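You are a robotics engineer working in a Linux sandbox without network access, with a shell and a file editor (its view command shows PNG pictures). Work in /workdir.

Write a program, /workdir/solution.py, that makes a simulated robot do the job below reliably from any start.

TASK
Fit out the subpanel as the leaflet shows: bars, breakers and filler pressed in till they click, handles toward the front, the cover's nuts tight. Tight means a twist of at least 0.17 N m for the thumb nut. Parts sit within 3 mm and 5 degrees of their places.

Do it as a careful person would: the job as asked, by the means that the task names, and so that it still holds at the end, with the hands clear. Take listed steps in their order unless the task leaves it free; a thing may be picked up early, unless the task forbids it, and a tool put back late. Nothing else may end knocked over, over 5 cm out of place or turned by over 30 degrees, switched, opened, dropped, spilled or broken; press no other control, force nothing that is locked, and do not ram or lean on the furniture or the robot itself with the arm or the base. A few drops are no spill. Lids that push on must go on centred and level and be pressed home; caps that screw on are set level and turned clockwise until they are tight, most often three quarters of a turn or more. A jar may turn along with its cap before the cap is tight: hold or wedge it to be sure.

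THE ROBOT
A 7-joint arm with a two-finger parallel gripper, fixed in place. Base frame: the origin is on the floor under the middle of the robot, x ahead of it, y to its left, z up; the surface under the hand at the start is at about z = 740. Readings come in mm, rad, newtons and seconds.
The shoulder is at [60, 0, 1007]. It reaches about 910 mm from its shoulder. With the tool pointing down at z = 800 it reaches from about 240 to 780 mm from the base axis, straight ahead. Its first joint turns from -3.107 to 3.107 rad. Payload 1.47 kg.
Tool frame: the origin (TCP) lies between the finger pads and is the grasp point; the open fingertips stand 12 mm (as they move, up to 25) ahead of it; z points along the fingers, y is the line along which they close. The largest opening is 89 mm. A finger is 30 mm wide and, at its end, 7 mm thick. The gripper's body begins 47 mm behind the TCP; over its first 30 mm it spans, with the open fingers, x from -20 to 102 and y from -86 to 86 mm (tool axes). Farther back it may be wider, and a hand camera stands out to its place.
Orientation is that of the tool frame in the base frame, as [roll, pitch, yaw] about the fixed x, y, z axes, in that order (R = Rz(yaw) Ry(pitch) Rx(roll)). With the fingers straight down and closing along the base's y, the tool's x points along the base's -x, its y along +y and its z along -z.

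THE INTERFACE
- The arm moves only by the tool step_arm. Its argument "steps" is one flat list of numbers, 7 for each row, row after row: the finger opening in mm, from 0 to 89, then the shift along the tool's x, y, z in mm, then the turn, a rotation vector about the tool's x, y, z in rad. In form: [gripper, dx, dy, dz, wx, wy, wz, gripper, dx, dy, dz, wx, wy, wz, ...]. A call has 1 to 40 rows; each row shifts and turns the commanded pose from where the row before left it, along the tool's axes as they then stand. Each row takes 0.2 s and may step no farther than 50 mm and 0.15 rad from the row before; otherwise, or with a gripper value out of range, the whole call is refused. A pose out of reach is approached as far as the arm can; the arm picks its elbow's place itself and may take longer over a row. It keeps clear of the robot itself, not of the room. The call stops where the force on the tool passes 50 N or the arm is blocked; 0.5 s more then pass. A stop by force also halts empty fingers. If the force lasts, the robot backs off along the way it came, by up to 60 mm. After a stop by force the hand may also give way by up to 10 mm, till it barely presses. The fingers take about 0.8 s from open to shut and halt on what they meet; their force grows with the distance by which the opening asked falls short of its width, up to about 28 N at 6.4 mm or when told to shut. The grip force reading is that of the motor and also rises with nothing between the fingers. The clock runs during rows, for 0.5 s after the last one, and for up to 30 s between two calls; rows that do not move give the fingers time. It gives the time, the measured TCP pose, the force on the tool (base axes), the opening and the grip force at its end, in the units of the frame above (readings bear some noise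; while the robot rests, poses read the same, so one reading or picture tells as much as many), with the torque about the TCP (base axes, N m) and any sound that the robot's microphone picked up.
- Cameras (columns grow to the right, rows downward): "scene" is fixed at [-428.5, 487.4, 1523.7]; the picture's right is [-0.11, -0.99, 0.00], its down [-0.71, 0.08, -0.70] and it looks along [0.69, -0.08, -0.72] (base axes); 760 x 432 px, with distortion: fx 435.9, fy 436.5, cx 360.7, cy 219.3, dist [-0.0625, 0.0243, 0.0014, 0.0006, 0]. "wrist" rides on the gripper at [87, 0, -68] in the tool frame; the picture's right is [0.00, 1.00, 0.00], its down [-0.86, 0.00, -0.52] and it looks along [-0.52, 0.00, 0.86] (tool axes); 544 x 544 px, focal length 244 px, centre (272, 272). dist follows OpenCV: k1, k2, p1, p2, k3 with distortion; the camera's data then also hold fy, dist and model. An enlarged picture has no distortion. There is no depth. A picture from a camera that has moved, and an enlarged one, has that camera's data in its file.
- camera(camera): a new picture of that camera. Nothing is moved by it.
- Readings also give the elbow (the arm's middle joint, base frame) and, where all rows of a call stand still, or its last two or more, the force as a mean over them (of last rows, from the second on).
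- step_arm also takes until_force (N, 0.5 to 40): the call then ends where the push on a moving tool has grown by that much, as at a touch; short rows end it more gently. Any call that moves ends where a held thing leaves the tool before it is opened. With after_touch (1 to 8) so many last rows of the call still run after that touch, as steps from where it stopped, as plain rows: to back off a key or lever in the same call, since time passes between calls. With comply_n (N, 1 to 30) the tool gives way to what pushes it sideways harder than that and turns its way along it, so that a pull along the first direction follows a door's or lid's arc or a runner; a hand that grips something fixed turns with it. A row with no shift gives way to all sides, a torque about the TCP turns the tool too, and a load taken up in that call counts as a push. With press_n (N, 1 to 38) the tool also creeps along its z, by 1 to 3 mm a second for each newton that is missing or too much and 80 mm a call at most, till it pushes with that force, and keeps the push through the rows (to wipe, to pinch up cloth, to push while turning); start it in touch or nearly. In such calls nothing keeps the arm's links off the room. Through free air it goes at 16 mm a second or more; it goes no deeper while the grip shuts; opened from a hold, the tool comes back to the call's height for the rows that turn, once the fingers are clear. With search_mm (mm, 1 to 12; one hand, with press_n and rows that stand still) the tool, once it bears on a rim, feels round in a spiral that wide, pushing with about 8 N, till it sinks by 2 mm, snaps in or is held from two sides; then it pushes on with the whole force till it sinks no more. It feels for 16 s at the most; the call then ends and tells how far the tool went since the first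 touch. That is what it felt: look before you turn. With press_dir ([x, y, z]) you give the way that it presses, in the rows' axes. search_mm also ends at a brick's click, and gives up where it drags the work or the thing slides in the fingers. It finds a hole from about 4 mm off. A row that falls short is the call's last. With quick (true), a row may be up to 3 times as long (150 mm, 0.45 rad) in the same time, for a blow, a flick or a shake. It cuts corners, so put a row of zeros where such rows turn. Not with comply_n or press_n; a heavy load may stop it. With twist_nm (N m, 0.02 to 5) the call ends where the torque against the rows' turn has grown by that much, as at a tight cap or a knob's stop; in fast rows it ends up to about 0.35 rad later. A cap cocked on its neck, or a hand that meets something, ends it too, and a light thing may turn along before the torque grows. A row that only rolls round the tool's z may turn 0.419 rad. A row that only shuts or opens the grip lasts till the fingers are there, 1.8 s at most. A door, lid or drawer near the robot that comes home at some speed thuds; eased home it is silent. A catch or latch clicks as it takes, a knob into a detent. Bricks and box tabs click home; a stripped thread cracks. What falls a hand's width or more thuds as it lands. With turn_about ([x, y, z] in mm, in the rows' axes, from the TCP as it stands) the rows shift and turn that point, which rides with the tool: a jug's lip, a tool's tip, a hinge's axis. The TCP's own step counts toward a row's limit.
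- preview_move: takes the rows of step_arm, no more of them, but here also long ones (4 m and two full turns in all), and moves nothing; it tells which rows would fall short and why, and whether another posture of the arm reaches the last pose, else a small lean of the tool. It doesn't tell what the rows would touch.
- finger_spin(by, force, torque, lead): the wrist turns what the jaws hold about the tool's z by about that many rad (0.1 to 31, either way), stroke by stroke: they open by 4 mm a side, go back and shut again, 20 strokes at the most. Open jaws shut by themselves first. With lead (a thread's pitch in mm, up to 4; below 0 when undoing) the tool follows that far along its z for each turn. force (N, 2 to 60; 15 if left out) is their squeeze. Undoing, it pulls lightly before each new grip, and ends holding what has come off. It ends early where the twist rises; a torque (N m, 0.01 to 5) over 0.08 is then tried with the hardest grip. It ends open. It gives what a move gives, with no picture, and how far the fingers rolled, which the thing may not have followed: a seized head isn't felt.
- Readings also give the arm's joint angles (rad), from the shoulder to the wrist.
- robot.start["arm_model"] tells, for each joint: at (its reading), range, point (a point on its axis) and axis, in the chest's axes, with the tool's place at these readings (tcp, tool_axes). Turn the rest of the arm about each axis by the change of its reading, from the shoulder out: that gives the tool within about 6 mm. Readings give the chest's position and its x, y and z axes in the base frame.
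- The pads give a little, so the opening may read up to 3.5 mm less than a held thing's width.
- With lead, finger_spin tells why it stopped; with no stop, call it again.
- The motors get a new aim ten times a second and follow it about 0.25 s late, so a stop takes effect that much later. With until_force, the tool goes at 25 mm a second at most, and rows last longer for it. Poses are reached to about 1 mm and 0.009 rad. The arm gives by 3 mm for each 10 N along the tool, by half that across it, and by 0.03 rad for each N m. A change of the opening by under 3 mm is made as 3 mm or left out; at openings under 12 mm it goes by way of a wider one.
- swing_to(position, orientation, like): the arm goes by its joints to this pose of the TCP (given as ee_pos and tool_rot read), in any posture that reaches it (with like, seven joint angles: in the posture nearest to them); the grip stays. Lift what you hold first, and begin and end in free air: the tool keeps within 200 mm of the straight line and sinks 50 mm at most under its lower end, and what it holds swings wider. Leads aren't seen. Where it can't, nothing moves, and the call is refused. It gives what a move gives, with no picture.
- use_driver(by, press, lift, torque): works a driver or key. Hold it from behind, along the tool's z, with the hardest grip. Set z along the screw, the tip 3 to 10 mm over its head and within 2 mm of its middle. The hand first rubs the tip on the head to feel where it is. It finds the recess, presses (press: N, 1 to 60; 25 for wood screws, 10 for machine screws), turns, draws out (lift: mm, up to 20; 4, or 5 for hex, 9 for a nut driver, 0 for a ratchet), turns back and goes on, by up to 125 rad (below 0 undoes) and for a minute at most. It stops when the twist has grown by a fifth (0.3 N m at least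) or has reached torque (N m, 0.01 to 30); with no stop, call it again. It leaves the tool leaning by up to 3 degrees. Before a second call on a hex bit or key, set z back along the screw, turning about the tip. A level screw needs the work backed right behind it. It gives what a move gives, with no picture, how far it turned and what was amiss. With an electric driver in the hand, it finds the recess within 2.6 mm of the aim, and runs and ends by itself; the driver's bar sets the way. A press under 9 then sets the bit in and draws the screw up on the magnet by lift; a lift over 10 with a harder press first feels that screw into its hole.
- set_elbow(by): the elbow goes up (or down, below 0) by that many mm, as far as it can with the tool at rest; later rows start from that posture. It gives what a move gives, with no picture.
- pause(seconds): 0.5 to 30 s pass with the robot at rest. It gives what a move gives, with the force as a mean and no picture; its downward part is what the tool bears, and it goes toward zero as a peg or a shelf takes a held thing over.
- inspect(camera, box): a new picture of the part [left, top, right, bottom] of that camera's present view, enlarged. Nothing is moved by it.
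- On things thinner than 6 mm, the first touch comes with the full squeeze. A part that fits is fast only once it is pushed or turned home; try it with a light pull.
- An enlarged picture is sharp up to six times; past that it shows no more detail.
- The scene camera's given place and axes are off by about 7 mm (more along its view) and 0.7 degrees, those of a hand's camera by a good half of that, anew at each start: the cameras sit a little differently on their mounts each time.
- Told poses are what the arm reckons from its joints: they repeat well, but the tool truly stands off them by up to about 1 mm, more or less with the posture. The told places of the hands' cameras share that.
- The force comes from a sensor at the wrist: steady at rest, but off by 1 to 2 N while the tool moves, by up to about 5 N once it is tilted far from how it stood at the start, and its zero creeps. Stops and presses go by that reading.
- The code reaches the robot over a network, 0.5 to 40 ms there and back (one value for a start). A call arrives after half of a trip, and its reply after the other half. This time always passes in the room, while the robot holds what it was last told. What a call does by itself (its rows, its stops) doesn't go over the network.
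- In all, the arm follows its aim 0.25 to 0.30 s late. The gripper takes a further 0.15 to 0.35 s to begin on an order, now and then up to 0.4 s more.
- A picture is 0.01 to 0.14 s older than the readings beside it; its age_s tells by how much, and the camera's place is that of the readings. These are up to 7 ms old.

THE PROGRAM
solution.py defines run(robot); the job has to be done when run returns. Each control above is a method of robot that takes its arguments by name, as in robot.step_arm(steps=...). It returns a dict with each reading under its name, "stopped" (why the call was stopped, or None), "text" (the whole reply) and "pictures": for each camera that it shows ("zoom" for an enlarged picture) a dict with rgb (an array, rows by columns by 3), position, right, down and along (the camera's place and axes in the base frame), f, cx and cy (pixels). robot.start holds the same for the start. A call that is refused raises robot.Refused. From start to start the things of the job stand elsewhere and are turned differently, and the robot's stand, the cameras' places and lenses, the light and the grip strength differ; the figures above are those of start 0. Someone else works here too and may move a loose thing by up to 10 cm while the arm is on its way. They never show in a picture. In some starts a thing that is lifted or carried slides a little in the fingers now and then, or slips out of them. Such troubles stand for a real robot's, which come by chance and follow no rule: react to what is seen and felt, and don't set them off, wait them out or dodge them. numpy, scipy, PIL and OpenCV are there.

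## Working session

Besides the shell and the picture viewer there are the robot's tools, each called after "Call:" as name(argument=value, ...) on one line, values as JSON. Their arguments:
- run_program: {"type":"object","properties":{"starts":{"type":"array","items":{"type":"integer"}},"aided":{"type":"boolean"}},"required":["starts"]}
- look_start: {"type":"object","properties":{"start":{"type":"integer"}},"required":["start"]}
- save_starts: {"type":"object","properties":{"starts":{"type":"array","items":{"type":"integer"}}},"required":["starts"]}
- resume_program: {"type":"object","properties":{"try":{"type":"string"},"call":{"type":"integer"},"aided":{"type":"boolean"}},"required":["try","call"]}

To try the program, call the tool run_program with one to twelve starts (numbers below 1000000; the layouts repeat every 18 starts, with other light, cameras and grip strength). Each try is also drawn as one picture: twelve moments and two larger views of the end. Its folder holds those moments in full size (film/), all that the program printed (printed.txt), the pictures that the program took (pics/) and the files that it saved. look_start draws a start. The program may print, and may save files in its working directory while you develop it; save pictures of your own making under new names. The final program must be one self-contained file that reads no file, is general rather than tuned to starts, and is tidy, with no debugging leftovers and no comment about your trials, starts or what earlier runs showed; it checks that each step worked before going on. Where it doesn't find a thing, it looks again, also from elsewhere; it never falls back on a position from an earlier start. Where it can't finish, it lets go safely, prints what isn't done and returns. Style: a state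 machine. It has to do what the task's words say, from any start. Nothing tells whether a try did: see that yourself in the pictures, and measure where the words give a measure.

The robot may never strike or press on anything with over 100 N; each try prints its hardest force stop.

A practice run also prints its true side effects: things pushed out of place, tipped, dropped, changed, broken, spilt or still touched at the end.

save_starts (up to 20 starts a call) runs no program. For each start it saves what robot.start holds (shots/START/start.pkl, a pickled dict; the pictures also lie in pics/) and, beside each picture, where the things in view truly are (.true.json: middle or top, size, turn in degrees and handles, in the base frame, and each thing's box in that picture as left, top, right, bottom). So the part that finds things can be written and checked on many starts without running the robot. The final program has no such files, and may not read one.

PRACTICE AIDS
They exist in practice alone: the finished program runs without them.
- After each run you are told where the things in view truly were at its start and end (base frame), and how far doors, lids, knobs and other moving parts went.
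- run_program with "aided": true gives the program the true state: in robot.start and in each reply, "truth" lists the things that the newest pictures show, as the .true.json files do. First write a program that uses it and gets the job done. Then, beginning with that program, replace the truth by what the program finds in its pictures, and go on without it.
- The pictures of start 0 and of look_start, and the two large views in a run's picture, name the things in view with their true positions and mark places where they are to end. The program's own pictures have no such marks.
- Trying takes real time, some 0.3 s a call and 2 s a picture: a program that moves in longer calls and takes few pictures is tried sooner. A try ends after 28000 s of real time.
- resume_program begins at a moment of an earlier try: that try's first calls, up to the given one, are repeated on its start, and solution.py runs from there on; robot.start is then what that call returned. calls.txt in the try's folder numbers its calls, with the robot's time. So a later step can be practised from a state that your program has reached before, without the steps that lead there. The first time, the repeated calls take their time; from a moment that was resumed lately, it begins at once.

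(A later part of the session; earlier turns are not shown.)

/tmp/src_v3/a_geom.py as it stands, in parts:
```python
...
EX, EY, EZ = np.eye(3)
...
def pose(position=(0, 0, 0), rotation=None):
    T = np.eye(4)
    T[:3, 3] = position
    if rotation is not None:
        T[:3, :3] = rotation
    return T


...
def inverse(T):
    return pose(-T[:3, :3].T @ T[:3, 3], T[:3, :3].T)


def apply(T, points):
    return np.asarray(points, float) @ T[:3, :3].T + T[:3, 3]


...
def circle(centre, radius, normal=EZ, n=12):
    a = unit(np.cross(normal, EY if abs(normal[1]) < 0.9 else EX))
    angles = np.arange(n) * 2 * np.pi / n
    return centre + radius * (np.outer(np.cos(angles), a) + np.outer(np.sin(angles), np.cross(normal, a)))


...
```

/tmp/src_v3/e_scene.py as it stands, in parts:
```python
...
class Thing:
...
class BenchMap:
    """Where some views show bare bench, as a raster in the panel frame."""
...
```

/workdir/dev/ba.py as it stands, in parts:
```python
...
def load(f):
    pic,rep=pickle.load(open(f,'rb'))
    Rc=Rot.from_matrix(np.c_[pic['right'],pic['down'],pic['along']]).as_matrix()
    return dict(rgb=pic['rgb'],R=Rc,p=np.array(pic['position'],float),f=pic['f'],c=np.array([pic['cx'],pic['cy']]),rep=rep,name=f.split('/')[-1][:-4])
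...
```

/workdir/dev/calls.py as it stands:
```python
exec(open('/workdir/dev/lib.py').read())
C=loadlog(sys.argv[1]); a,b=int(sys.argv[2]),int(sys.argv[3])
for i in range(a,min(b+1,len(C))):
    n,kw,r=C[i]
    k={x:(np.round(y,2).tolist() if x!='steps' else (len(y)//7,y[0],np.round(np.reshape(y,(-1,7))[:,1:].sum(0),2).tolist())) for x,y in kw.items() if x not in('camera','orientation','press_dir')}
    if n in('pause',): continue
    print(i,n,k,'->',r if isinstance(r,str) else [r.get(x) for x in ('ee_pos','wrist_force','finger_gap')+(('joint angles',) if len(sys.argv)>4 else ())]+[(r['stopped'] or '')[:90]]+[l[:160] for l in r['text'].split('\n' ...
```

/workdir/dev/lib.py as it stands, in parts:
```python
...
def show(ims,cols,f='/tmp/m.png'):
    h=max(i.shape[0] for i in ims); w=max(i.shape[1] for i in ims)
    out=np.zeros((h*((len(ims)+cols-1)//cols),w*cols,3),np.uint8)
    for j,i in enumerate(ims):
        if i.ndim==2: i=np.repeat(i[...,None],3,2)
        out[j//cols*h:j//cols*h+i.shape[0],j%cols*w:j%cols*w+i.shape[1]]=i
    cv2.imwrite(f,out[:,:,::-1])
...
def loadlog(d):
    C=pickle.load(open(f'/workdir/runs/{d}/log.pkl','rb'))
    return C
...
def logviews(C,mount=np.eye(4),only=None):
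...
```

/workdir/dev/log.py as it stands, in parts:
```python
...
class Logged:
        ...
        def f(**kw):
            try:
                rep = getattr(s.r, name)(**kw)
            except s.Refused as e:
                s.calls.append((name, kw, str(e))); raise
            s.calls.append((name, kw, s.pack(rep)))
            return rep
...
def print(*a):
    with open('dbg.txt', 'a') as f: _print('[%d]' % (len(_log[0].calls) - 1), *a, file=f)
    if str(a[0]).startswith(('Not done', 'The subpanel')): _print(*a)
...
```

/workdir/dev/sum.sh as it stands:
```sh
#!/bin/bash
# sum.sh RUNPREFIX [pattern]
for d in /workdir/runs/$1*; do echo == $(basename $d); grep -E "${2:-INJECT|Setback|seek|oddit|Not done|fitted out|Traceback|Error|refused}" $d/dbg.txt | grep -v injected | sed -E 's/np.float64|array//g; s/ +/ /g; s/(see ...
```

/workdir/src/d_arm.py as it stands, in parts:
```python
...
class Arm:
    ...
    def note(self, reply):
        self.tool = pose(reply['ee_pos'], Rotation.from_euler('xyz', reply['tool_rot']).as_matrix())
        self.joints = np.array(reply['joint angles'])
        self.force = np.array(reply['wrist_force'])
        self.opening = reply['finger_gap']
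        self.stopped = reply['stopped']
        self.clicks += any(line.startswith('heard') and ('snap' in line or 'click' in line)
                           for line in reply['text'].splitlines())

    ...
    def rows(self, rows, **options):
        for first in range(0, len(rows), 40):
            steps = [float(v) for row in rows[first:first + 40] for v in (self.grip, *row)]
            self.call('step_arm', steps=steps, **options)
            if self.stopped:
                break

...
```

```bash
cd /workdir && python dev/calls.py 021_start8 163 176 j | cut -c1-330; echo; python dev/calls.py 021_start8 220 230 j | cut -c1-330; echo;  python dev/calls.py 021_start14 197 208 j | cut -c1-330; grep -n "carry\|held" runs/021_start8/dbg.txt | head; cat > /tmp/m.py <<'E'
exec(open('/workdir/dev/lib.py').read())
ims=[]
for d,n in zip(sys.argv[1::2],map(int,sys.argv[2::2])):
    C=loadlog(d); P,M=pickle.load(open(glob.glob(f'/workdir/runs/{d}/ref*.pkl')[0],'rb'))
    V=logviews(C,M,[i for i,c in enumerate(C) if c[0]=='camera' and i<=n][-9:]); B=BenchMap(P,V)
    im=np.repeat(np.uint8(B.bare*200)[...,None],3,2).copy(); im=cv2.resize(im,None,fx=2,fy=2)
    px=lambda p:tuple(int(v) for v in (apply(inverse(P),p)[:2]-(B.XS[0],B.YS[0]))/B.CELL*2)
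    for i in range(n,len(C)):
        r=C[i][2]
        if not isinstance(r,str) and 'ee_pos' in r and C[i][0]=='step_arm' and C[i][1]['steps'][0]==0: cv2.circle(im,px(np.array(r['ee_pos'])),3,(255,0,0),-1)
    cv2.circle(im,px(np.zeros(3)),6,(0,255,0),-1)
    ims.append(im[::-1])
show(ims,1)
E
python /tmp/m.py 021_start8 80 021_start14 78
```

```text
163 step_arm {'steps': (1, 89.0, [0.86, -0.39, 0.18, 0.0, 0.0, 0.0])} -> [[546.3, 57.9, 775.7], [-0.1, -0.1, -0.1], 88.8, [0.22, 0.318, 0.026, 2.414, -2.145, 0.597, 2.679], '']
164 step_arm {'steps': (1, 89.0, [-0.08, 0.03, -0.64, 0.0, 0.0, 0.0])} -> [[546.0, 57.8, 776.7], [-0.1, -0.1, -0.2], 88.8, [0.22, 0.314, 0.026, 2.414, -2.142, 0.595, 2.677], '']
165 step_arm {'steps': (1, 89.0, [-0.7, -0.18, 0.18, 0.0, 0.0, 0.0])} -> [[546.1, 57.9, 775.6], [0.0, -0.1, 0.0], 88.8, [0.22, 0.318, 0.026, 2.414, -2.145, 0.597, 2.681], '']
166 step_arm {'steps': (4, 89.0, [-9.1, -0.06, 7.13, -0.0, -0.0, 0.0]), 'until_force': 6} -> [[545.2, 58.5, 764.1], [0.0, -0.1, 0.0], 88.8, [0.22, 0.353, 0.033, 2.405, -2.169, 0.616, 2.716], '']
167 step_arm {'steps': (1, 0.0, [0.0, 0.0, 0.0, 0.0, 0.0, 0.0])} -> [[545.2, 58.4, 764.2], [-0.2, -0.2, 0.1], 79.9, [0.218, 0.353, 0.035, 2.405, -2.168, 0.614, 2.719], '']
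169 inspect {'box': [153, 230, 395, 472]} -> [None, None, None, None, '']
170 step_arm {'steps': (3, 0.0, [9.2, -0.04, -7.7, 0.0, 0.0, 0.0]), 'until_force': 15} -> [[545.0, 58.6, 775.9], [-0.3, -0.1, -0.6], 79.9, [0.216, 0.314, 0.031, 2.416, -2.14, 0.597, 2.684], '']
171 step_arm {'steps': (2, 0.0, [45.39, -0.07, -37.64, 0.0, 0.0, 0.0])} -> [[545.4, 57.8, 834.8], [-0.2, 0.1, -0.3], 79.9, [0.206, 0.134, 0.014, 2.457, -1.969, 0.513, 2.461], '']
172 swing_to {'position': [535.81, 62.31, 831.78], 'like': [0.15, 0.12, -0.02, 2.45, -0.77, 0.3, -1.89]} -> it found no way there; nothing moved
173 step_arm {'steps': (40, 0.0, [-13.14, -0.22, -4.66, 0.18, -0.14, -2.4])} -> [[528.6, 60.3, 826.2], [-0.1, 0.0, -0.3], 79.9, [0.112, 0.12, 0.045, 2.445, -1.079, 0.367, -0.806], '']
174 step_arm {'steps': (13, 0.0, [-5.25, 7.17, -3.41, -0.02, 0.09, -0.77])} -> [[532.2, 62.6, 829.4], [-0.1, 0.1, 0.1], 53.3, [0.049, 0.117, 0.093, 2.443, -0.908, 0.332, -1.466], 'stopped in row 9: the held thing left the tool; the commanded pose is now the measured one']
175 step_arm {'steps': (2, 0.0, [0.0, 0.0, 0.0, 0.0, 0.0, 0.0])} -> [[532.0, 62.8, 829.4], [-0.1, -0.1, -0.2], 0.0, [0.051, 0.117, 0.094, 2.443, -0.899, 0.335, -1.475], '']
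176 step_arm {'steps': (14, 0.0, [-46.2, 0.0, -100.45, 0.0, 0.0, 0.0]), 'until_force': 12} -> [[525.3, 54.4, 939.9], [-0.1, 0.2, -0.3], 0.0, [0.082, -0.169, 0.108, 2.429, -0.469, 0.578, -1.89], '']

220 step_arm {'steps': (1, 0.0, [0.0, 0.0, 0.0, 0.0, 0.0, 0.0])} -> [[206.6, 355.2, 763.3], [0.0, 0.0, 0.1], 79.9, [1.358, 0.199, 0.131, 2.738, -2.08, 0.871, 2.904], '']
222 inspect {'box': [147, 232, 395, 480]} -> [None, None, None, None, '']
223 step_arm {'steps': (2, 0.0, [9.85, 0.02, -6.85, 0.0, 0.0, 0.0]), 'until_force': 15} -> [[206.4, 355.0, 774.8], [0.0, -0.2, -0.6], 79.9, [1.353, 0.145, 0.131, 2.752, -2.056, 0.846, 2.864], '']
224 step_arm {'steps': (2, 0.0, [61.94, 0.09, -42.75, 0.0, 0.0, -0.0])} -> [[206.9, 355.0, 850.9], [0.0, -0.1, -0.3], 79.9, [1.393, -0.188, 0.051, 2.82, -1.848, 0.707, 2.536], '']
225 swing_to {'position': [165.34, 378.84, 846.39], 'like': [1.72, -0.22, -0.49, 2.77, -0.33, 0.25, -2.91]} -> it found no way there; nothing moved
226 step_arm {'steps': (40, 0.0, [-24.09, -22.96, -7.87, 0.24, -0.26, -1.91])} -> [[172.2, 334.7, 821.8], [0.0, 0.0, -0.6], 79.9, [1.395, -0.195, -0.049, 2.798, -1.077, 0.461, -0.108], '']
227 step_arm {'steps': (40, 0.0, [-7.09, 27.96, -16.07, -0.11, 0.23, -1.83])} -> [[162.3, 376.5, 843.5], [0.0, -0.1, -0.7], 79.9, [1.855, -0.223, -0.62, 2.754, -0.469, 0.29, -2.639], '']
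228 step_arm {'steps': (3, 0.0, [-5.17, -1.24, -1.31, -0.02, -0.01, -0.14])} -> [[165.5, 380.3, 845.7], [0.0, 0.2, -0.2], 55.5, [1.897, -0.23, -0.681, 2.756, -0.447, 0.262, -2.817], 'stopped in row 3: the held thing left the tool; the commanded pose is now the measured one']
229 step_arm {'steps': (2, 0.0, [0.0, 0.0, 0.0, 0.0, 0.0, 0.0])} -> [[165.2, 380.2, 845.6], [0.0, 0.0, -0.3], 0.0, [1.897, -0.229, -0.681, 2.756, -0.447, 0.262, -2.817], '', 'heard: thud']
230 step_arm {'steps': (12, 0.0, [-30.22, -0.0, -89.39, 0.0, 0.0, 0.0]), 'until_force': 12} -> [[166.0, 380.1, 939.7], [-0.1, -0.1, -0.4], 0.0, [1.854, -0.506, -0.56, 2.641, -0.442, 0.649, -2.815], '']

197 inspect {'box': [153, 234, 390, 471]} -> [None, None, None, None, '']
198 step_arm {'steps': (2, 0.0, [10.39, -0.04, -6.01, 0.0, 0.0, 0.0]), 'until_force': 15} -> [[252.6, 382.5, 775.2], [-0.6, 0.8, -2.0], 80.0, [1.543, 0.574, -0.014, 2.08, -0.958, 1.283, 2.681], '']
199 step_arm {'steps': (2, 0.0, [64.39, -0.35, -37.36, 0.0, 0.0, -0.0])} -> [[253.1, 382.7, 849.9], [-0.5, 0.7, -1.6], 80.0, [1.543, 0.393, 0.0, 2.112, -0.929, 1.384, 2.559], '']
200 swing_to {'position': [246.72, 366.62, 846.69], 'like': [1.54, -0.16, -0.5, 2.74, -0.31, 0.17, -2.92]} -> it found no way there; nothing moved
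201 step_arm {'steps': (40, 0.0, [-32.24, -2.14, 26.87, 0.32, -0.21, -2.02])} -> [[241.6, 357.3, 812.7], [-0.5, 0.7, -1.4], 80.0, [1.176, 0.166, 0.166, 2.368, -0.738, 0.916, 0.353], '']
202 step_arm {'steps': (40, 0.0, [-0.45, 1.44, -15.4, -0.11, 0.36, -1.87])} -> [[236.8, 365.4, 826.5], [-0.4, 0.1, -0.9], 80.0, [0.977, -0.056, 0.162, 2.635, -0.333, 0.374, -2.018], '']
203 step_arm {'steps': (17, 0.0, [-13.61, -3.72, -17.26, -0.17, -0.1, -0.76])} -> [[247.0, 366.6, 846.5], [0.1, 0.4, -1.0], 80.0, [1.218, -0.143, -0.134, 2.751, -0.082, 0.164, -3.077], '']
205 inspect {'box': [150, 233, 388, 471]} -> [None, None, None, None, '']
206 step_arm {'steps': (10, 0.0, [27.62, -0.22, 68.56, -0.0, -0.0, -0.0]), 'until_force': 5} -> [[246.5, 366.8, 788.5], [-0.6, 0.1, -0.5], 65.1, [2.602, -0.967, -1.667, 2.601, -1.689, 0.801, -2.049], 'stopped in row 8: the held thing left the tool; the commanded pose is now the measured one']
207 step_arm {'steps': (2, 0.0, [0.0, 0.0, 0.0, 0.0, 0.0, 0.0])} -> [[246.4, 366.6, 788.8], [-0.4, 0.3, -0.2], 0.0, [2.602, -0.965, -1.667, 2.602, -1.688, 0.801, -2.049], '']
208 step_arm {'steps': (19, 0.0, [-54.71, -0.0, -141.05, 0.0, 0.0, 0.0]), 'until_force': 12} -> [[246.7, 367.4, 940.0], [-0.5, 0.3, -0.8], 0.0, [2.374, -1.007, -1.119, 2.539, -1.169, 1.068, -2.323], '']
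12:[137]   carry 86
13:[142]   held [ 0.79 -0.34 -0.27] [-0.22  0.3  -1.66] 0.7 0.72 111 18.1 [ 0.13  0.23 -0.01  2.1  -0.    0.81  2.1 ]
19:[169]   carry 70
21:[174] Setback in carry: the thing slipped out of the fingers
27:[222]   carry 86
29:[228] Setback in carry: the thing slipped out of the fingers
```

View /tmp/m.png

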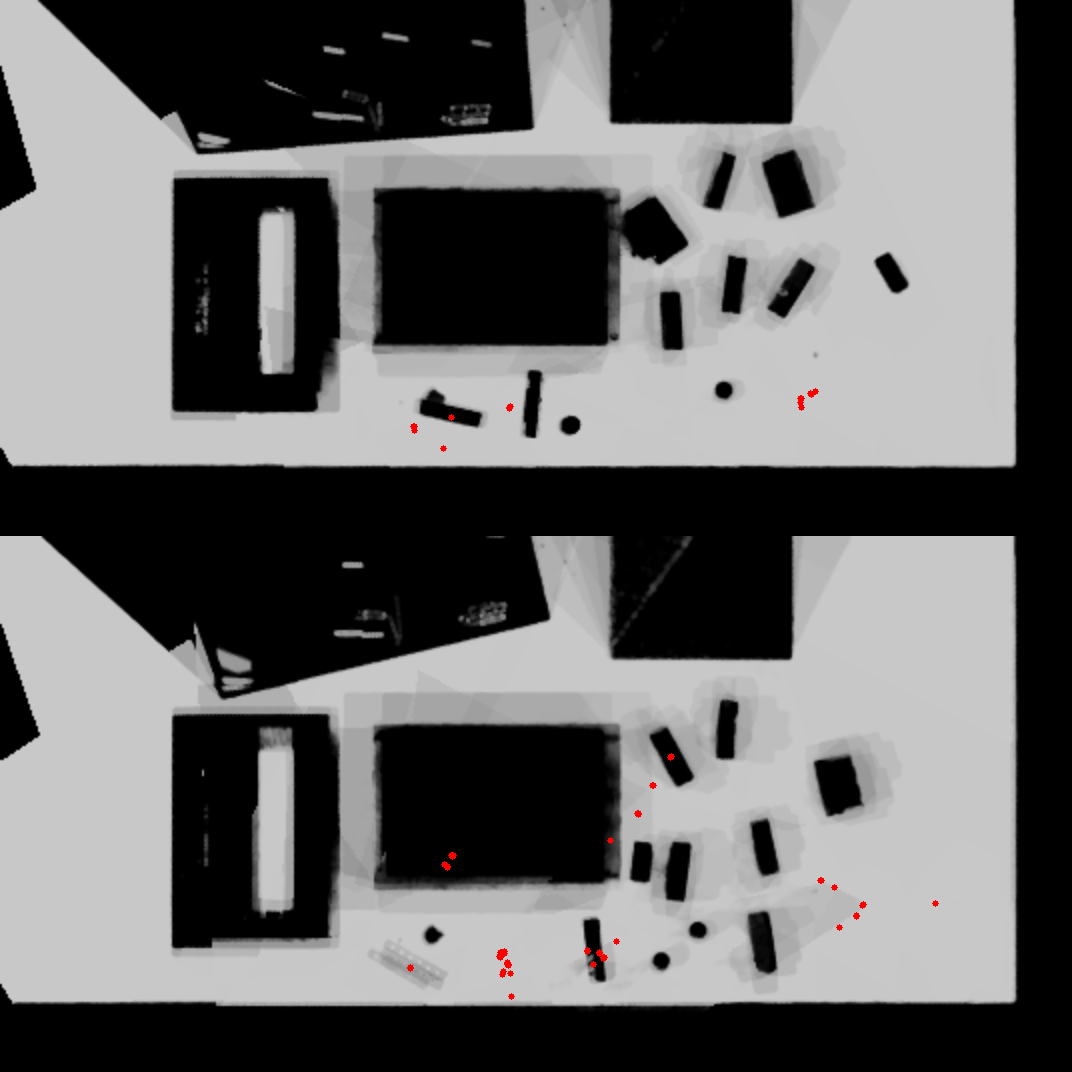

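```bash
cd /workdir && cat > /tmp/s.py <<'E'
exec(open('/workdir/dev/lib.py').read())
for d in sorted(os.listdir('runs')):
    if d[:3]<sys.argv[1]: continue
    C=loadlog(d); R=glob.glob(f'/workdir/runs/{d}/ref*.pkl')
    if not R: continue
    P,M=pickle.load(open(R[0],'rb'))[:2]
    plans=sorted(int(f.split('plan')[1][:-4]) for f in glob.glob(f'runs/{d}/plan*'))
    for i,(n,kw,r) in enumerate(C):
        if isinstance(r,str) or 'left the tool' not in str(r.get('stopped')): continue
        a=max(p for p in plans if p<i); b=[p for p in plans if p>i]
        S=pickle.load(open(f'runs/{d}/plan{a}.pkl','rb')); kind=S['loose'][S['thing']][0]
        others=[Thing(*x) for j,x in enumerate(S['loose']) if j!=S['thing'] and x[0]==kind]
        land=None
        if b:
            S2=pickle.load(open(f'runs/{d}/plan{b[0]}.pkl','rb'))
            new=[Thing(*x) for x in S2['loose'] if x[0]==kind and all(np.linalg.norm(Thing(*x).middle-o.middle)>8 for o in others)]
            land=[apply(inverse(P),t.middle).round() for t in new]
        g=[C[j][2]['finger_gap'] for j in range(a,i) if not isinstance(C[j][2],str) and 'finger_gap' in C[j][2]][-1]
        T=pose(r['ee_pos'],Rotation.from_euler('xyz',r['tool_rot']).as_matrix())
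        print(d,i,n[:5],kind,round(g),'gap',r['finger_gap'],'tips',apply(inverse(P)@T,EZ*18).round(),'z',(P[:3,:3].T@T[:3,2]).round(1),'y',(P[:3,:3].T@T[:3,1]).round(1),'->',*(land or ['?']))
E
python /tmp/s.py 016
```

```text
018_start10 181 swing terminal bar 10 gap 0.0 tips [ 519. -120.   39.] z [-0. -0. -1.] y [ 0.8  0.6 -0. ] -> [ 519. -120.   10.]
018_start10 279 swing double breaker 74 gap 35.6 tips [448.  42.  67.] z [-0.3  0.1 -1. ] y [-0.2 -1.  -0. ] -> [486.  24.  24.]
018_start10 330 swing double breaker 74 gap 48.8 tips [503.  -3.  65.] z [ 0.1  0.4 -0.9] y [ 1.  -0.2 -0. ] -> [512.  23.  24.]
018_start10 465 swing arc fault breaker 42 gap 12.4 tips [-34.  27. 166.] z [-0.  0. -1.] y [-0. -1. -0.] -> [26. 26. 44.]
018_start6 478 swing arc fault breaker 42 gap 26.5 tips [162. -18. 165.] z [-0.  0. -1.] y [ 1.  -0.2 -0. ] -> [ 357. -211.   11.]
018_start6 852 step_ single breaker 42 gap 31.1 tips [251.   2. 164.] z [ 0.  0. -1.] y [1.  0.1 0. ] -> [250.   5.  33.]
021_start14 206 step_ terminal bar 80 gap 65.1 tips [  13. -190.   32.] z [-0.1  0.3 -0.9] y [-0.9 -0.3  0. ] -> [  14. -194.    4.]
021_start14 295 swing terminal bar 10 gap 0.0 tips [400. -87. 114.] z [-0.  0. -1.] y [-0.2 -1.  -0. ] -> [423. -98.   9.]
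021_start14 490 step_ terminal bar 10 gap 0.0 tips [  10. -182.  102.] z [-0.  0. -1.] y [ 0.3 -0.9 -0. ] -> ?
021_start8 174 step_ terminal bar 80 gap 53.3 tips [ 389. -156.   73.] z [ 0.4  0.1 -0.9] y [-0.1  1.   0.1] -> [ 375. -147.    5.]
021_start8 228 step_ terminal bar 80 gap 55.5 tips [-106. -188.   89.] z [-0.2  0.3 -0.9] y [-0.9 -0.5  0. ] -> ?
```

```bash
cd /workdir && for s in 2 5 7; do dev/sum.sh 021_start$s 'INJECT|Setback|seek|Not done|Traceback|Done|plan ' 140 | awk '/Done: single breaker in slot 6/{f=1} f||/Setback/' | head -60; done
```

```text
[496] Setback in take: the fingers did not close on the thing as they should
[541] Setback in plan: there is no way to take the terminal bar
[584] Setback in plan: there is no way to take the terminal bar
[627] Setback in plan: there is no way to take the terminal bar
[670] Setback in plan: there is no way to take the terminal bar
[713] Setback in plan: there is no way to take the terminal bar
[1625] Done: single breaker in slot 6
[1632] plan panel cover final from [-294.78 -29.68 29.5 ] lean [0, 0] 8 30 False
[1650] INJECT cover 0.68 [-81. 25. 122.]
[1696] seek ['panel cover'] [0.17, [183, 592, 854.], [-0.2 , -0.47, 0.86]
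[1708] seek ['panel cover'] [0.55, [300, 498, 837.], [ 0.13, -0.21, 0.97]
[1709] plan panel cover final from [-89.7 34.3 96.61] lean [7, 0] 8 30 False
[1750] Done: cover
[1757] plan thumb nut final from [ 62.02 -164.73 6.31] lean [0, 0] 24 40 False
[1798] Done: left thumb nut
[1805] plan thumb nut final from [ 268.63 -207.59 6.54] lean [0, 0] 24 40 False
[1818] INJECT right thumb nut 0.67 [192. -68. 87.]
[1858] plan thumb nut final from [186.62 -65.68 6.59] lean [0, 0] 24 40 False
[1895] Done: right thumb nut
[1902] plan filler plate final from [ 357.64 -128.04 8.81] lean [0, 0] 6 20 False
[1915] INJECT filler in slot 8 0.9 [121. 20. 115.]
[1961] seek ['filler plate'] [0.45, [435, 343, 829.], [0. , 0.45, 0.89]
[1962] plan filler plate [340, -60, 0.], [0, 0, 1.] from [115.15 20.13 89.32] lean [-20, 7] 24 38 False
[1995] plan filler plate final from [340.53 -59.37 9.5 ] lean [0, 0] 6 20 False
[2010] INJECT filler in slot 8 0.69 [171. 15. 115.]
[2050] plan filler plate final from [183.57 -6.29 9.5 ] lean [0, 0] 6 20 False
[2094] Done: filler in slot 8
[1108] Done: single breaker in slot 6
[1115] plan panel cover final from [-295.76 -29.52 28.07] lean [0, 0] 8 30 False
[1128] INJECT cover 0.38 [-169. 18. 119.]
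[1174] seek ['panel cover'] [0.4, [226, 486, 854.], [0.26, 0.2 , 0.94]
[1193] seek ['panel cover'] [0.76, [290, 480, 813.], [0.13, 0.28, 0.95]
[1193] plan panel cover final from [-183.19 15.21 73.1 ] lean [7, 0] 8 30 False
[1207] INJECT cover 0.61 [-64. 20. 128.]
[1253] seek ['panel cover'] [0.22, [232, 500, 851.], [-0.14, 0.28, 0.95]
[1272] seek ['panel cover'] [0.09, [342, 468, 846.], [-0.07, 0.17, 0.98]
[1272] Setback in study: the panel cover is not where it was
[1314] seek ['panel cover'] [0.48, [590, 174, 855.], [0.15, 0.08, 0.98]
[1333] seek ['panel cover'] [0.01, [568, 272, 859.], [-0.19, 0.83, 0.53]
[1333] Setback in study: the panel cover is not where it was
[1375] seek ['panel cover'] [1.02, [582, 518, 848.], [0.13, 0.19, 0.97]
[1394] seek ['panel cover'] [0.09, [537, 626, 766.], [-0.09, -0. , 1. ]
[1394] Setback in study: the panel cover is not where it was
[1436] seek ['panel cover'] [0.14, [594, 514, 852.], [-0.3 , -0.25, 0.92]
[1448] seek ['panel cover'] [0.19, [363, 423, 843.], [-0.07, 0.17, 0.98]
[1449] plan panel cover final from [-91.36 25.59 102.37] lean [-4, 0] 8 30 False
[1477] Setback in lower: the cover does not go in
[1531] seek ['panel cover'] [3.76, [524, 184, 858.], [-0.59, 0.03, 0.81]
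[1550] seek ['panel cover'] [0.05, [412, 326, 777.], [ 0.02, -0.18, 0.98]
[1550] Setback in study: the panel cover is not where it was
[1592] seek ['panel cover'] [115.87, [251, 467, 861.], [ 0.16, -0.4 , 0.9 ]
[1611] seek ['panel cover'] [0.82, [375, 397, 841.], [-0.07, 0.17, 0.98]
[1611] plan panel cover final from [-64.89 15.68 100.86] lean [-4, 0] 8 30 False
[1649] Done: cover
[1656] plan thumb nut final from [ 169.26 -146.72 6.28] lean [0, 0] 24 40 False
[1673] INJECT left thumb nut 0.72 [-24. -26. 119.]
[1719] seek ['thumb nut'] [0.38, [393, 337, 819.], [-0.01, -0.02, -1. ]
[1720] plan thumb nut [310, -90, 14.], [ 0, 0, -1.] from [ -9.3 -13.47 78.77] lean [-18, -16] 24 34 False
[1747] plan thumb nut [303, -93, 12.], [ 0, -1, -0.] from [309.6 -90.14 7.19] lean [-60, 21] 24 38 False
[1779] plan thumb nut [310, -90, 0.], [0, 0, 1.] from [310.9 -99.75 11.61] lean [10, -62] 24 38 False
[1806] plan thumb nut final from [308.82 -84.16 6.51] lean [0, 0] 24 40 False
[1818] INJECT left thumb nut 0.69 [ 14. 9. 115.]
[1864] seek ['thumb nut'] [0.43, [423, 309, 820.], [ 0.01, 0.1 , -0.99]
[1865] plan thumb nut [310, -90, 14.], [-0, 0, -1.] from [ 31.56 -13.21 79.57] lean [1, -1] 24 36 False
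[1897] plan thumb nut [303, -93, 12.], [ 0, 1, -0.] from [310.3 -89.9 7.41] lean [-60, 21] 24 38 False
[1900] Setback in approach: the thumb nut is not where it was
[1943] seek ['thumb nut'] []
[1955] seek ['thumb nut'] [0.52, [566, 58, 748.], [ 0.04, -0.01, -1. ]
[1962] plan thumb nut final from [ 250.34 -162.05 6.41] lean [0, 0] 24 40 False
[2002] Done: left thumb nut
[2009] plan thumb nut [273, -93, 12.], [ 0.38, -0.92, 0. ] from [310.01 -89.92 7.15] lean [-60, 21] 24 38 False
[2041] plan thumb nut [280, -90, 0.], [ 0, -0, 1.] from [278.07 -90.89 11.7 ] lean [10, -62] 24 38 False
[2073] plan thumb nut final from [278.46 -86.39 6.8 ] lean [0, 0] 24 40 False
[2117] Done: right thumb nut
[2124] plan filler plate final from [ 409.35 -137.69 9.06] lean [0, 0] 6 20 False
[2137] INJECT filler in slot 8 0.76 [175. 8. 115.]
[2177] plan filler plate final from [185.06 5.76 8.76] lean [0, 0] 6 20 False
[2189] INJECT filler in slot 8 0.62 [125. 21. 115.]
[2235] seek ['filler plate'] [0.7, [526, 273, 821.], [0.02, 0.01, 1. ]
[2236] plan filler plate [280, -90, 0.], [0, 0, 1.] from [129.91 34.16 80.2 ] lean [0, 1] 24 38 False
[2264] plan filler plate final from [279.89 -89.86 9.15] lean [0, 0] 6 20 False
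[2306] Done: filler in slot 8
[814] Setback in set_down: the single breaker met something as it was set down
[1029] Setback in take: the hand met something at the single breaker
[1145] Done: single breaker in slot 6
[1152] plan panel cover final from [-327.24 -31.69 28. ] lean [0, 0] 8 30 False
[1188] Done: cover
[1195] plan thumb nut final from [ 178.22 -168.07 7.01] lean [0, 0] 24 40 False
[1240] Done: left thumb nut
[1247] plan thumb nut final from [ 225.05 -152.06 6.81] lean [0, 0] 24 40 False
[1264] INJECT right thumb nut 0.7 [162. -48. 94.]
[1304] plan thumb nut final from [206.76 -53.3 6.88] lean [0, 0] 24 40 False
[1334] Setback in screw: the right thumb nut did not come tight
[1376] seek ['thumb nut'] [0.42, [525, 281, 825.], [-0.02, -0.04, 1. ]
[1377] plan thumb nut final from [122.57 -9.82 84.8 ] lean [-2, 0] 24 40 True
[1396] Setback in screw: the right thumb nut did not come tight
[1438] seek ['thumb nut'] [0.4, [525, 281, 820.], [-0.01, -0.04, 1. ]
[1439] plan thumb nut final from [122.73 -9.64 79.09] lean [-2, 0] 24 40 True
[1470] Done: right thumb nut
[1477] plan filler plate [ 250, -120, 0.], [0, 0, 1.] from [ 21.71 -149.34 9.38] lean [-10, -10] 24 38 False
[1504] plan filler plate final from [ 250.39 -119.44 9.58] lean [0, 0] 6 20 False
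[1517] INJECT filler in slot 8 0.94 [101. 20. 115.]
[1563] seek ['filler plate'] [0.07, [531, 331, 809.], [ 0.31, -0.7 , -0.64]
[1575] seek ['filler plate'] [0.03, [262, 318, 747.], [-0.04, -0.17, 0.98]
[1587] seek ['filler plate'] []
[1587] Setback in choose: no filler plate is in sight
[1630] seek ['filler plate'] []
[1642] seek ['filler plate'] [0.03, [263, 318, 750.], [-0.01, -0.28, 0.96]
[1654] seek ['filler plate'] []
[1666] seek ['filler plate'] []
[1666] Setback in choose: no filler plate is in sight
[1709] seek ['filler plate'] []
[1721] seek ['filler plate'] [0.03, [261, 317, 744.], [-0.04, 0. , 1. ]
[1739] seek ['filler plate'] [0.09, [ -5, 465, 747.], [-0.48, 0. , 0.88]
[1751] seek ['filler plate'] []
[1770] seek ['filler plate'] [0.07, [-22, 474, 737.], [-0.56, -0. , -0.83]
[1770] Setback in study: the filler plate is not where it was
[1813] seek ['filler plate'] []
[1825] seek ['filler plate'] [0.07, [ -9, 466, 744.], [0.21, 0. , 0.98]
[1837] seek ['filler plate'] [0.03, [262, 318, 747.], [-0.08, -0.17, 0.98]
[1849] seek ['filler plate'] [0.1, [-16, 474, 744.], [0.16, 0.05, 0.99]
[1868] seek ['filler plate'] [0.06, [-32, 490, 745.], [0.38, 0. , 0.92]
[1868] Setback in study: the filler plate is not where it was
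[1911] seek ['filler plate'] []
[1929] seek ['filler plate'] [0.1, [ 31, 426, 743.], [-0.09, 0.02, 1. ]
[1941] seek ['filler plate'] [0.03, [263, 319, 746.], [0.03, 0.09, 1. ]
[1953] seek ['filler plate'] [0.08, [-28, 485, 744.], [0.21, 0.01, 0.98]
[1972] seek ['filler plate'] [0.08, [ 71, 387, 750.], [-0.98, 0. , -0.21]
[1972] Setback in study: the filler plate is not where it was
[2015] seek ['filler plate'] []
[2027] seek ['filler plate'] [0.07, [ 95, 364, 746.], [ 0.36, -0. , 0.93]
[2039] seek ['filler plate'] [0.03, [261, 318, 744.], [-0.05, 0. , 1. ]
[2057] seek ['filler plate'] [0.09, [ 47, 411, 744.], [-0.13, -0.06, 0.99]
[2083] seek ['filler plate'] [0.09, [ 46, 411, 748.], [ 0.96, -0.01, -0.29]
[2083] Setback in study: the filler plate is not where it was
[2126] seek ['filler plate'] []
[2138] seek ['filler plate'] [0.03, [263, 318, 750.], [-0.02, -0.3 , 0.95]
[2156] seek ['filler plate'] [0.08, [ 42, 434, 752.], [-0.99, -0.01, 0.12]
[2186] seek ['filler plate'] [0.1, [ 31, 429, 747.], [0.4 , 0.02, 0.92]
[2186] Setback in study: the filler plate is not where it was
[2229] seek ['filler plate'] []
[2241] seek ['filler plate'] [0.03, [263, 318, 750.], [-0. , -0.29, 0.96]
```

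```bash
cd /workdir && awk -F'[][]' '($2>=1304 && $2<=1470 || $2>=790&&$2<=870 || $2>=1015&&$2<=1075)' runs/021_start7/dbg.txt | grep -v "oddit\|other" | cut -c1-220; python dev/calls.py 021_start7 1322 1335 | cut -c1-300; python dev/calls.py 021_start7 1388 1397 | cut -c1-300
```

```text
[791]   seek ['single breaker'] []
[792] plan single breaker (array([370.,   0.,   0.]), array([0., 0., 1.])) from [ 0.19 25.   43.53] lean [15, -68] 74 88 False
[795]   hover [-2.22  0.94  0.07] 0.36 112 [ 0.81  0.31  0.06  1.86 -0.35  0.95 -1.25]
[800]   take [ 1.21 -1.15  1.59] [-0.8   1.01 -0.87] 75.6 [2.7 0.4 1. ] [ 0.85  0.49  0.    1.9  -0.4   0.74 -1.18]
[802]   carry 115
[808]   held [  -7.96    3.34 -107.47] [  9.93 -10.29  41.57] 0.24 0.29 174 74.5 [ 0.59  1.15 -0.11  0.82 -0.97  1.7   2.06]
[810]   set down 13.895566498878338 [ 2.7  1.1 -1.2] [ 0.58  1.37 -0.13  0.69 -0.94  1.65  2.14]
[814] Setback in set_down: the single breaker met something as it was set down
[844] survey 9 2 7 of 7 []
[851] study single breaker [-1.  0.  0.] [ 0.17  0.07 -0.46] 0.59 [0.76, 0.49, 0.32, 0.39, 0.31, 0.27]
[851] plan single breaker (array([280.,  30.,   0.]), array([0., 0., 1.])) from [380.    -0.14  11.5 ] lean [25, -65] 74 88 False
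[854]   hover [ 0.12 -0.82 -0.21] 0.63 236 [ 0.3   0.81 -0.02  1.2  -0.45  1.21 -1.31]
[858]   take [-0.41 -0.14 -0.45] [-1.77 -3.33 -0.37] 74.1 [ 0.1  0.3 -0.9] [ 0.3   0.95 -0.03  1.24 -0.48  1.04 -1.23]
[860]   carry 86
[865]   held [-0.42 -0.19 15.65] [ 0.28 -0.23 -0.87] 0.66 0.69 162 74.1 [ 0.16  0.45  0.01  2.06  2.09  0.7  -2.54]
[867]   set down -1.3218924567464683 [ 1.9 -1.2 -0.6] [ 0.15  0.67 -0.01  2.    2.2   0.81 -2.72]
[1018] study single breaker [1. 0. 0.] [-0.18  0.25 -0.74] 0.62 [0.78, 0.48, 0.33, 0.41, 0.31, 0.29]
[1018] plan single breaker (array([ 340., -120.,    0.]), array([0., 0., 1.])) from [339.7  -89.95  11.61] lean [25, -65] 74 88 False
[1021]   hover [ 0.66 -0.24 -0.18] 0.62 241 [ 0.12  0.28  0.04  2.13 -0.6   0.42 -2.08]
[1029] Setback in take: the hand met something at the single breaker
[1059] survey 9 2 5 of 5 []
[1066] study single breaker [1. 0. 0.] [ 0.07  0.31 -0.47] 0.57 [0.75, 0.47, 0.34, 0.42, 0.31, 0.29]
[1066] plan single breaker (array([ 340., -120.,    0.]), array([-0.,  0.,  1.])) from [ 318.01 -154.12   11.56] lean [25, -65] 74 88 False
[1069]   hover [ 1.05 -0.35 -0.16] 0.64 241 [-0.03  0.1   0.12  2.38 -0.66  0.34 -2.08]
[1075]   take [ 0.52 -0.8   0.71] [ 1.69  5.69 -8.3 ] 74.1 [-0.3 -0.5  0.7] [ 0.11  0.38 -0.09  2.3  -1.19  0.15 -1.56]
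[1304] study thumb nut [0. 0. 1.] [ 0.35  0.28 -0.16] 0.72 [0.6]
[1304] plan thumb nut final from [206.76 -53.3    6.88] lean [0, 0] 24 40 False
[1307]   hover [0.13 0.16 0.06] 0.77 73 [ 0.33  0.3   0.04  1.94 -0.01  0.9   1.2 ]
[1316]   take [ 0.56  0.48 -0.18] [ 3.58 -7.01  3.86] 24.3 [-0.6  0.4 -0.3] [ 0.35  0.48  0.03  2.   -0.03  0.67  1.21]
[1318]   carry 100
[1323]   held [ 1.7  -2.13 15.87] [-0.44 -0.41 35.59] 0.82 0.85 50 24.3 [ 0.48  0.34  0.06  1.88 -0.02  0.92 -0.24]
[1329]   line [ 0.24  0.21 17.89] [ 4.53 -3.84  0.34]
[1330]   bears [0.94 0.15 7.59] [-2.2  0.6 -0.9] 0
[1331]   spin 11.686770534516313 [-0.4  0.2 -0.3] 0.0 the grip shut on nothing [ 0.55  0.37 -0.01  1.89 -0.01  0.88  0.47]
[1334] Setback in screw: the right thumb nut did not come tight
[1363] survey 9 2 1 of 2 ['thumb nut']
[1376]   seek ['thumb nut'] [(np.float64(0.42), array([525., 281., 825.]), array([-0.02, -0.04,  1.  ])), (np.float64(0.41), array([525., 281., 825.]), array([ 0.01, -0.04,  1.  ]))]
[1377] plan thumb nut final from [122.57  -9.82  84.8 ] lean [-2, 0] 24 40 True
[1380]   hover [0.12 0.03 0.05] 0.76 76 [ 0.5   0.23  0.04  1.8   0.03  1.08 -0.9 ]
[1389]   take [ 0.53 -0.01  0.95] [-1.5   1.56 -2.48] 24.7 [-0.7  0.3 -0.3] [ 0.49  0.36  0.04  1.93  0.02  0.83 -0.91]
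[1392]   spin 3.6546960313778527 [-0.5  0.3 -0.4] 37.6 None [ 0.83  0.38 -0.32  1.93  0.18  0.83  3.06]
[1393]   spin 5.056687057021236 [-0.4  0.1 -0.3] 0.0 the grip shut on nothing [ 0.59  0.35 -0.05  1.94  0.04  0.82  1.74]
[1396] Setback in screw: the right thumb nut did not come tight
[1425] survey 9 2 1 of 2 ['thumb nut']
[1438]   seek ['thumb nut'] [(np.float64(0.4), array([525., 281., 820.]), array([-0.01, -0.04,  1.  ])), (np.float64(0.4), array([525., 281., 820.]), array([ 0.02, -0.04,  1.  ]))]
[1439] plan thumb nut final from [122.73  -9.64  79.09] lean [-2, 0] 24 40 True
[1442]   hover [-0.23 -0.05  0.04] 0.77 76 [ 0.5   0.24  0.03  1.81  0.03  1.06 -0.89]
[1451]   take [-0.56  0.02  0.42] [3.55 6.   1.11] 23.9 [-0.5  0.1  0.1] [ 0.5   0.37  0.04  1.93  0.02  0.81 -0.89]
[1454]   spin 0.004482685272705567 [-0.4  0.3 -0.4] 36.5 the twist at the wrist rose to the torque asked for [ 0.74  0.38 -0.23  1.93  0.15  0.82  1.02]
[1470]   check [-0.8   0.82 -0.37] 0.67 246
[1470] Done: right thumb nut
1323 inspect {'box': [205, 242, 356, 393]} -> [None, None, None, '']
1324 step_arm {'steps': (2, 0.0, [-0.44, 0.1, 12.08, -0.01, 0.0, 0.0]), 'until_force': 5} -> [[525.4, 279.5, 863.2], [-0.5, 0.1, -0.6], 24.3, '']
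1325 step_arm {'steps': (1, 0.0, [0.06, 0.2, -0.01, 0.01, -0.0, 0.0])} -> [[525.6, 279.7, 863.6], [-0.6, 0.5, -0.6], 24.3, '']
1326 step_arm {'steps': (1, 0.0, [-0.15, 0.38, 0.38, 0.0, 0.0, 0.0])} -> [[525.9, 278.7, 863.3], [-0.4, 0.3, -0.5], 24.3, '']
1327 step_arm {'steps': (1, 0.0, [0.34, -0.54, 0.09, 0.0, 0.0, 0.0])} -> [[525.4, 279.6, 863.2], [-0.7, 0.3, -0.6], 24.3, '']
1328 step_arm {'steps': (1, 0.0, [0.06, 0.45, -0.01, 0.0, 0.0, 0.0])} -> [[525.5, 279.5, 863.1], [-0.8, 0.3, -0.6], 24.3, '']
1329 step_arm {'steps': (1, 0.0, [0.06, 0.31, -0.11, 0.0, 0.0, 0.0])} -> [[525.5, 279.5, 863.1], [-0.7, 0.2, -0.5], 24.3, '']
1330 step_arm {'steps': (11, 0.0, [-0.14, 0.19, 21.89, -0.01, 0.0, 0.0]), 'until_force': 4.0} -> [[525.3, 280.4, 852.8], [-2.2, 0.6, -0.9], 24.3, 'stopped in row 7: the force on the tool changed by as much as was asked; the commanded pos']
1331 finger_spin {'by': 20, 'force': 20, 'torque': 0.3, 'lead': 1.0} -> [[525.2, 280.0, 856.9], [-0.4, 0.2, -0.3], 0.0, 'the grip shut on nothing', 'fingers rolled: 4.852', 'strokes: 3']
1332 step_arm {'steps': (1, 36.0, [0.0, 0.0, 0.0, 0.0, 0.0, 0.0])} -> [[526.1, 280.3, 856.8], [-0.7, 0.1, -0.5], 36.1, '']
1333 step_arm {'steps': (4, 36.0, [0.03, -0.0, -15.0, 0.0, 0.0, 0.0])} -> [[525.6, 280.0, 871.9], [-0.5, 0.3, -0.8], 36.1, '']
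1334 step_arm {'steps': (3, 36.0, [0.17, 0.0, -85.0, 0.0, 0.0, 0.0])} -> [[525.2, 280.4, 955.3], [-0.6, 0.2, -1.1], 36.1, '']
1335 step_arm {'steps': (2, 36.0, [0.0, 0.0, 0.0, 0.0, 0.0, 0.0])} -> [[525.6, 280.8, 956.1], [-0.4, 0.3, -0.5], 36.1, '']
1388 step_arm {'steps': (4, 40.0, [-0.68, 0.82, 11.31, -0.0, -0.0, -0.0]), 'until_force': 6} -> [[525.1, 279.7, 851.1], [-0.5, 0.2, -0.6], 39.5, '']
1389 step_arm {'steps': (1, 0.0, [0.0, 0.0, 0.0, 0.0, 0.0, 0.0])} -> [[525.0, 279.4, 852.0], [-0.7, 0.3, -0.3], 24.7, '']
1391 inspect {'box': [209, 250, 345, 386]} -> [None, None, None, '']
1392 finger_spin {'by': 20, 'force': 20, 'torque': 0.3, 'lead': 1.0} -> [[525.1, 280.2, 850.0], [-0.5, 0.3, -0.4], 37.6, '', 'fingers rolled: 19.897', 'strokes: 7']
1393 finger_spin {'by': 20, 'force': 20, 'torque': 0.3, 'lead': 1.0} -> [[523.7, 279.1, 851.4], [-0.4, 0.1, -0.3], 0.0, 'the grip shut on nothing', 'fingers rolled: 14.469', 'strokes: 6']
1394 step_arm {'steps': (1, 36.0, [0.0, 0.0, 0.0, 0.0, 0.0, 0.0])} -> [[523.7, 279.1, 851.4], [-0.5, 0.1, -0.5], 36.1, '']
1395 step_arm {'steps': (3, 36.0, [-0.26, 0.0, -15.0, 0.0, 0.0, 0.0])} -> [[522.5, 279.4, 866.6], [-0.3, 0.1, -0.7], 36.1, '']
1396 step_arm {'steps': (3, 36.0, [-1.45, 0.0, -84.99, 0.0, 0.0, 0.0])} -> [[521.1, 278.6, 950.6], [-0.4, 0.2, -0.9], 36.1, '']
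1397 step_arm {'steps': (2, 36.0, [0.0, 0.0, 0.0, 0.0, 0.0, 0.0])} -> [[521.4, 278.9, 950.9], [-0.4, 0.1, -0.5], 36.1, '']
```

```bash
cd /workdir && for f in runs/01[5689]*/printed.txt runs/02*/dbg.txt; do grep -B1 -h " spin " $f | grep -v "^--" | awk '/bears/{printf "\n%s %s %s %s %s | ", $1,$3,$4,$5,$6} /spin/{printf "%.1f %s | ", $3, ($0~/torque/?"T":($0~/nothing/?"N":"-"))}'; done; echo; python - <<'E'
exec(open('/workdir/dev/lib.py').read())
for d in ('021_start7','021_start5','021_start2','018_start6'):
    C=loadlog(d)
    for i,(n,kw,r) in enumerate(C):
        if n=='finger_spin':
            p=[c[2] for c in C[:i] if not isinstance(c[2],str) and 'ee_pos' in c[2]][-1]
            print(d,i,np.subtract(r['ee_pos'],p['ee_pos']).round(1),np.round(r['tool_rot'],3),r['fingers rolled'],r['strokes'],round(r['time_s']-p['time_s']),np.round(p['joint angles'],2)[[2,4,6]],np.round(r['joint angles'],2)[[2,4,6]],r['moment'],r['stopped'])
E
```

```text
[586] [-0.3 -0.53 5.99] [-0.3 | 4.3 - | 2.3 - | 1.4 T | 
[626] [-0.62 0.53 5.33] [-0.4 | 2.9 - | 1.0 - | 0.6 T | 
[591] [-1.01 0.18 6.31] [-0.6 | 3.8 - | 1.6 - | 1.2 T | 
[628] [-0.05 1.03 5.55] [-0.2 | 3.1 - | 1.4 - | 0.9 T | 
[854] [ 1.08 -0.61 6.44] | 3.2 - | -0.2 - | -1.0 T | 
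[887] [0.63 1.08 5.99] [0.5 | 2.8 - | -0.0 - | -0.5 T | 
[611] [1.17 0.57 5.57] [-0.1 | 2.6 - | 1.7 - | 1.9 T | 
[645] [0.96 0.69 5.88] [-0.2 | 2.3 - | -0.6 - | -1.0 T | 
[924] [-0.2 -0.51 5.4 ] | 2.6 - | -0.3 - | -0.8 T | 
[976] [-1.23 1.31 5.03] [1.9 | 2.5 - | -0.2 - | 0.3 T | 
[1016] [ 0.78 -0.6 1.32] | -0.9 - | 6.3 - | -0.0 T | 
[1120] [0.73 0.96 6.16] [ | 3.2 - | 1.2 - | 1.0 T | 
[1779] [-0.44 0.86 5.32] [1.2 | 2.7 - | -0.5 - | 0.0 T | 
[1876] [1.22 0.25 5.68] [0.4 | 3.4 - | 1.7 - | 1.8 T | 
[1983] [ 0.19 -1.06 5.52] | 2.8 - | 0.5 - | -0.3 T | 
[2098] [ 0.74 -0.32 6.01] | 3.2 - | 1.9 - | 1.2 T | 
[1221] [ 0.33 -1.01 5.92] | 3.0 - | 0.9 - | 0.3 T | 
[1330] [0.94 0.15 7.59] [-2.2 | 11.7 N | 3.7 - | 5.1 N | 0.0 T | 
021_start7 1222 [-0.9 -0.5 -2.9] [-3.131  0.004 -2.087] 18.675 7 64 [ 0.03 -0.02  0.22] [-0.12  0.04  3.06] [-0.03, -0.08, -0.02] None
021_start7 1223 [ 0.4 -0.1 -2.1] [-3.14  -0.005 -1.744] 15.359 6 62 [-0.12  0.04  3.06] [-0.03  0.01  2.74] [-0.03, -0.09, -0.02] None
021_start7 1224 [-0.3  0.1 -0.6] [3.138 0.003 1.344] 4.049 4 34 [-0.03  0.01  2.74] [ 0.46 -0.24 -0.18] [-0.06, -0.1, -0.02] the twist at the wrist rose to the torque asked for
021_start7 1331 [-0.1 -0.4  4.1] [ 3.133 -0.002  0.079] 4.852 3 30 [ 0.02 -0.01 -0.24] [-0.01 -0.01  0.47] [-0.07, -0.07, -0.02] the grip shut on nothing
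021_start7 1392 [ 0.1  0.8 -2. ] [ 3.123  0.024 -2.651] 19.897 7 65 [ 0.04  0.02 -0.91] [-0.32  0.18  3.06] [-0.04, -0.1, -0.03] None
021_start7 1393 [-1.4 -1.1  1.4] [-3.119  0.017 -1.232] 14.469 6 74 [-0.32  0.18  3.06] [-0.05  0.04  1.74] [-0.02, -0.07, -0.02] the grip shut on nothing
021_start7 1454 [ 0.4 -0.4  0. ] [-3.109  0.012 -0.59 ] 1.798 3 17 [ 0.04  0.02 -0.88] [-0.22  0.15  1.02] [-0.05, -0.08, -0.02] the twist at the wrist rose to the torque asked for
021_start5 1984 [-0.8 -0.4 -2.7] [-3.122  0.003 -1.835] 18.326 7 64 [ 0.02 -0.01  0.24] [ 0.07 -0.04  2.9 ] [-0.05, -0.02, 0.01] None
021_start5 1985 [ 0.3 -0.6 -2.3] [-3.136 -0.003 -1.663] 15.533 6 62 [ 0.07 -0.04  2.9 ] [ 0.13 -0.05  2.73] [-0.05, 0.01, 0.01] None
021_start5 1986 [ 0.   0.6 -0.8] [3.133 0.007 1.431] 4.049 4 35 [ 0.13 -0.05  2.73] [ 0.51 -0.2  -0.26] [-0.07, 0.03, 0.0] the twist at the wrist rose to the torque asked for
021_start5 2099 [-1.  -0.2 -2.8] [-3.135  0.007 -2.367] 18.326 7 64 [ 0.03 -0.01  0.27] [-0.13  0.04  2.86] [-0.06, 0.05, 0.01] None
021_start5 2100 [-0.5 -0.5 -1.3] [-3.13   0.003 -2.202] 15.533 6 61 [-0.13  0.04  2.86] [-0.08  0.01  2.72] [-0.05, 0.02, 0.0] None
021_start5 2101 [ 0.1  0.4 -0.7] [ 3.133 -0.011  0.861] 4.049 4 35 [-0.08  0.01  2.72] [ 0.27 -0.1  -0.26] [-0.01, 0.01, 0.01] the twist at the wrist rose to the torque asked for
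021_start2 1780 [ 0.1  0.  -2.6] [ 3.133 -0.009 -1.668] 18.675 7 65 [ 0.01 -0.   -0.1 ] [0.   0.01 2.87] [-0.05, 0.08, -0.02] None
021_start2 1781 [-0.1  0.2 -3.2] [ 3.133  0.002 -1.502] 15.533 6 62 [0.   0.01 2.87] [ 0.09 -0.03  2.73] [-0.09, 0.03, -0.03] None
021_start2 1782 [ 0.2 -0.3  0.5] [-3.136  0.     1.66 ] 4.032 4 35 [ 0.09 -0.03  2.73] [ 0.57 -0.26 -0.27] [-0.05, 0.06, -0.04] the twist at the wrist rose to the torque asked for
021_start2 1877 [-0.4 -1.  -2.3] [ 3.138  0.    -2.012] 18.5 7 65 [ 0.04 -0.01 -0.05] [0.02 0.   2.73] [-0.06, 0.01, -0.04] None
021_start2 1878 [ 0.3  0.7 -1.7] [ 3.136 -0.003 -2.016] 15.708 6 64 [0.02 0.   2.73] [ 0.06 -0.01  2.74] [-0.02, 0.06, -0.02] None
021_start2 1879 [0.1 0.3 0.1] [3.142 0.002 1.065] 3.595 4 35 [ 0.06 -0.01  2.74] [ 0.38 -0.11 -0.26] [-0.04, 0.02, -0.03] the twist at the wrist rose to the torque asked for
018_start6 1017 [ 0.4  0.5 -2.2] [ 3.138 -0.01  -2.182] 18.675 7 64 [ 0.03 -0.02  0.21] [-0.26  0.17  3.06] [0.06, 0.09, 0.02] None
018_start6 1018 [-0.5 -1.4  7.2] [3.135 0.009 1.213] 2.793 3 45 [-0.26  0.17  3.06] [ 0.36 -0.24 -0.08] [-0.01, 0.1, 0.04] it has come off its thread and is still held
018_start6 1075 [-0.3  0.2 -3. ] [-3.112 -0.028 -0.222] 16.633 8 72 [ 0.01 -0.02  1.06] [-0.14  0.06  1.17] [0.04, 0.04, 0.01] the twist at the wrist rose to the torque asked for
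018_start6 1121 [-0.5 -1.1 -2.9] [ 3.14  -0.016 -2.704] 19.199 7 65 [ 0.02 -0.01 -0.22] [-0.51  0.34  3.06] [0.02, 0.0, 0.01] None
018_start6 1122 [ 0.3  0.1 -2.1] [ 3.122 -0.007 -2.712] 15.708 6 63 [-0.51  0.34  3.06] [-0.48  0.34  3.06] [0.04, 0.03, 0.01] None
018_start6 1123 [-1.  -0.2 -0.2] [-3.133  0.014 -0.032] 3.176 4 34 [-0.48  0.34  3.06] [ 0.04 -0.    0.59] [0.01, 0.02, 0.01] the twist at the wrist rose to the torque asked for
```

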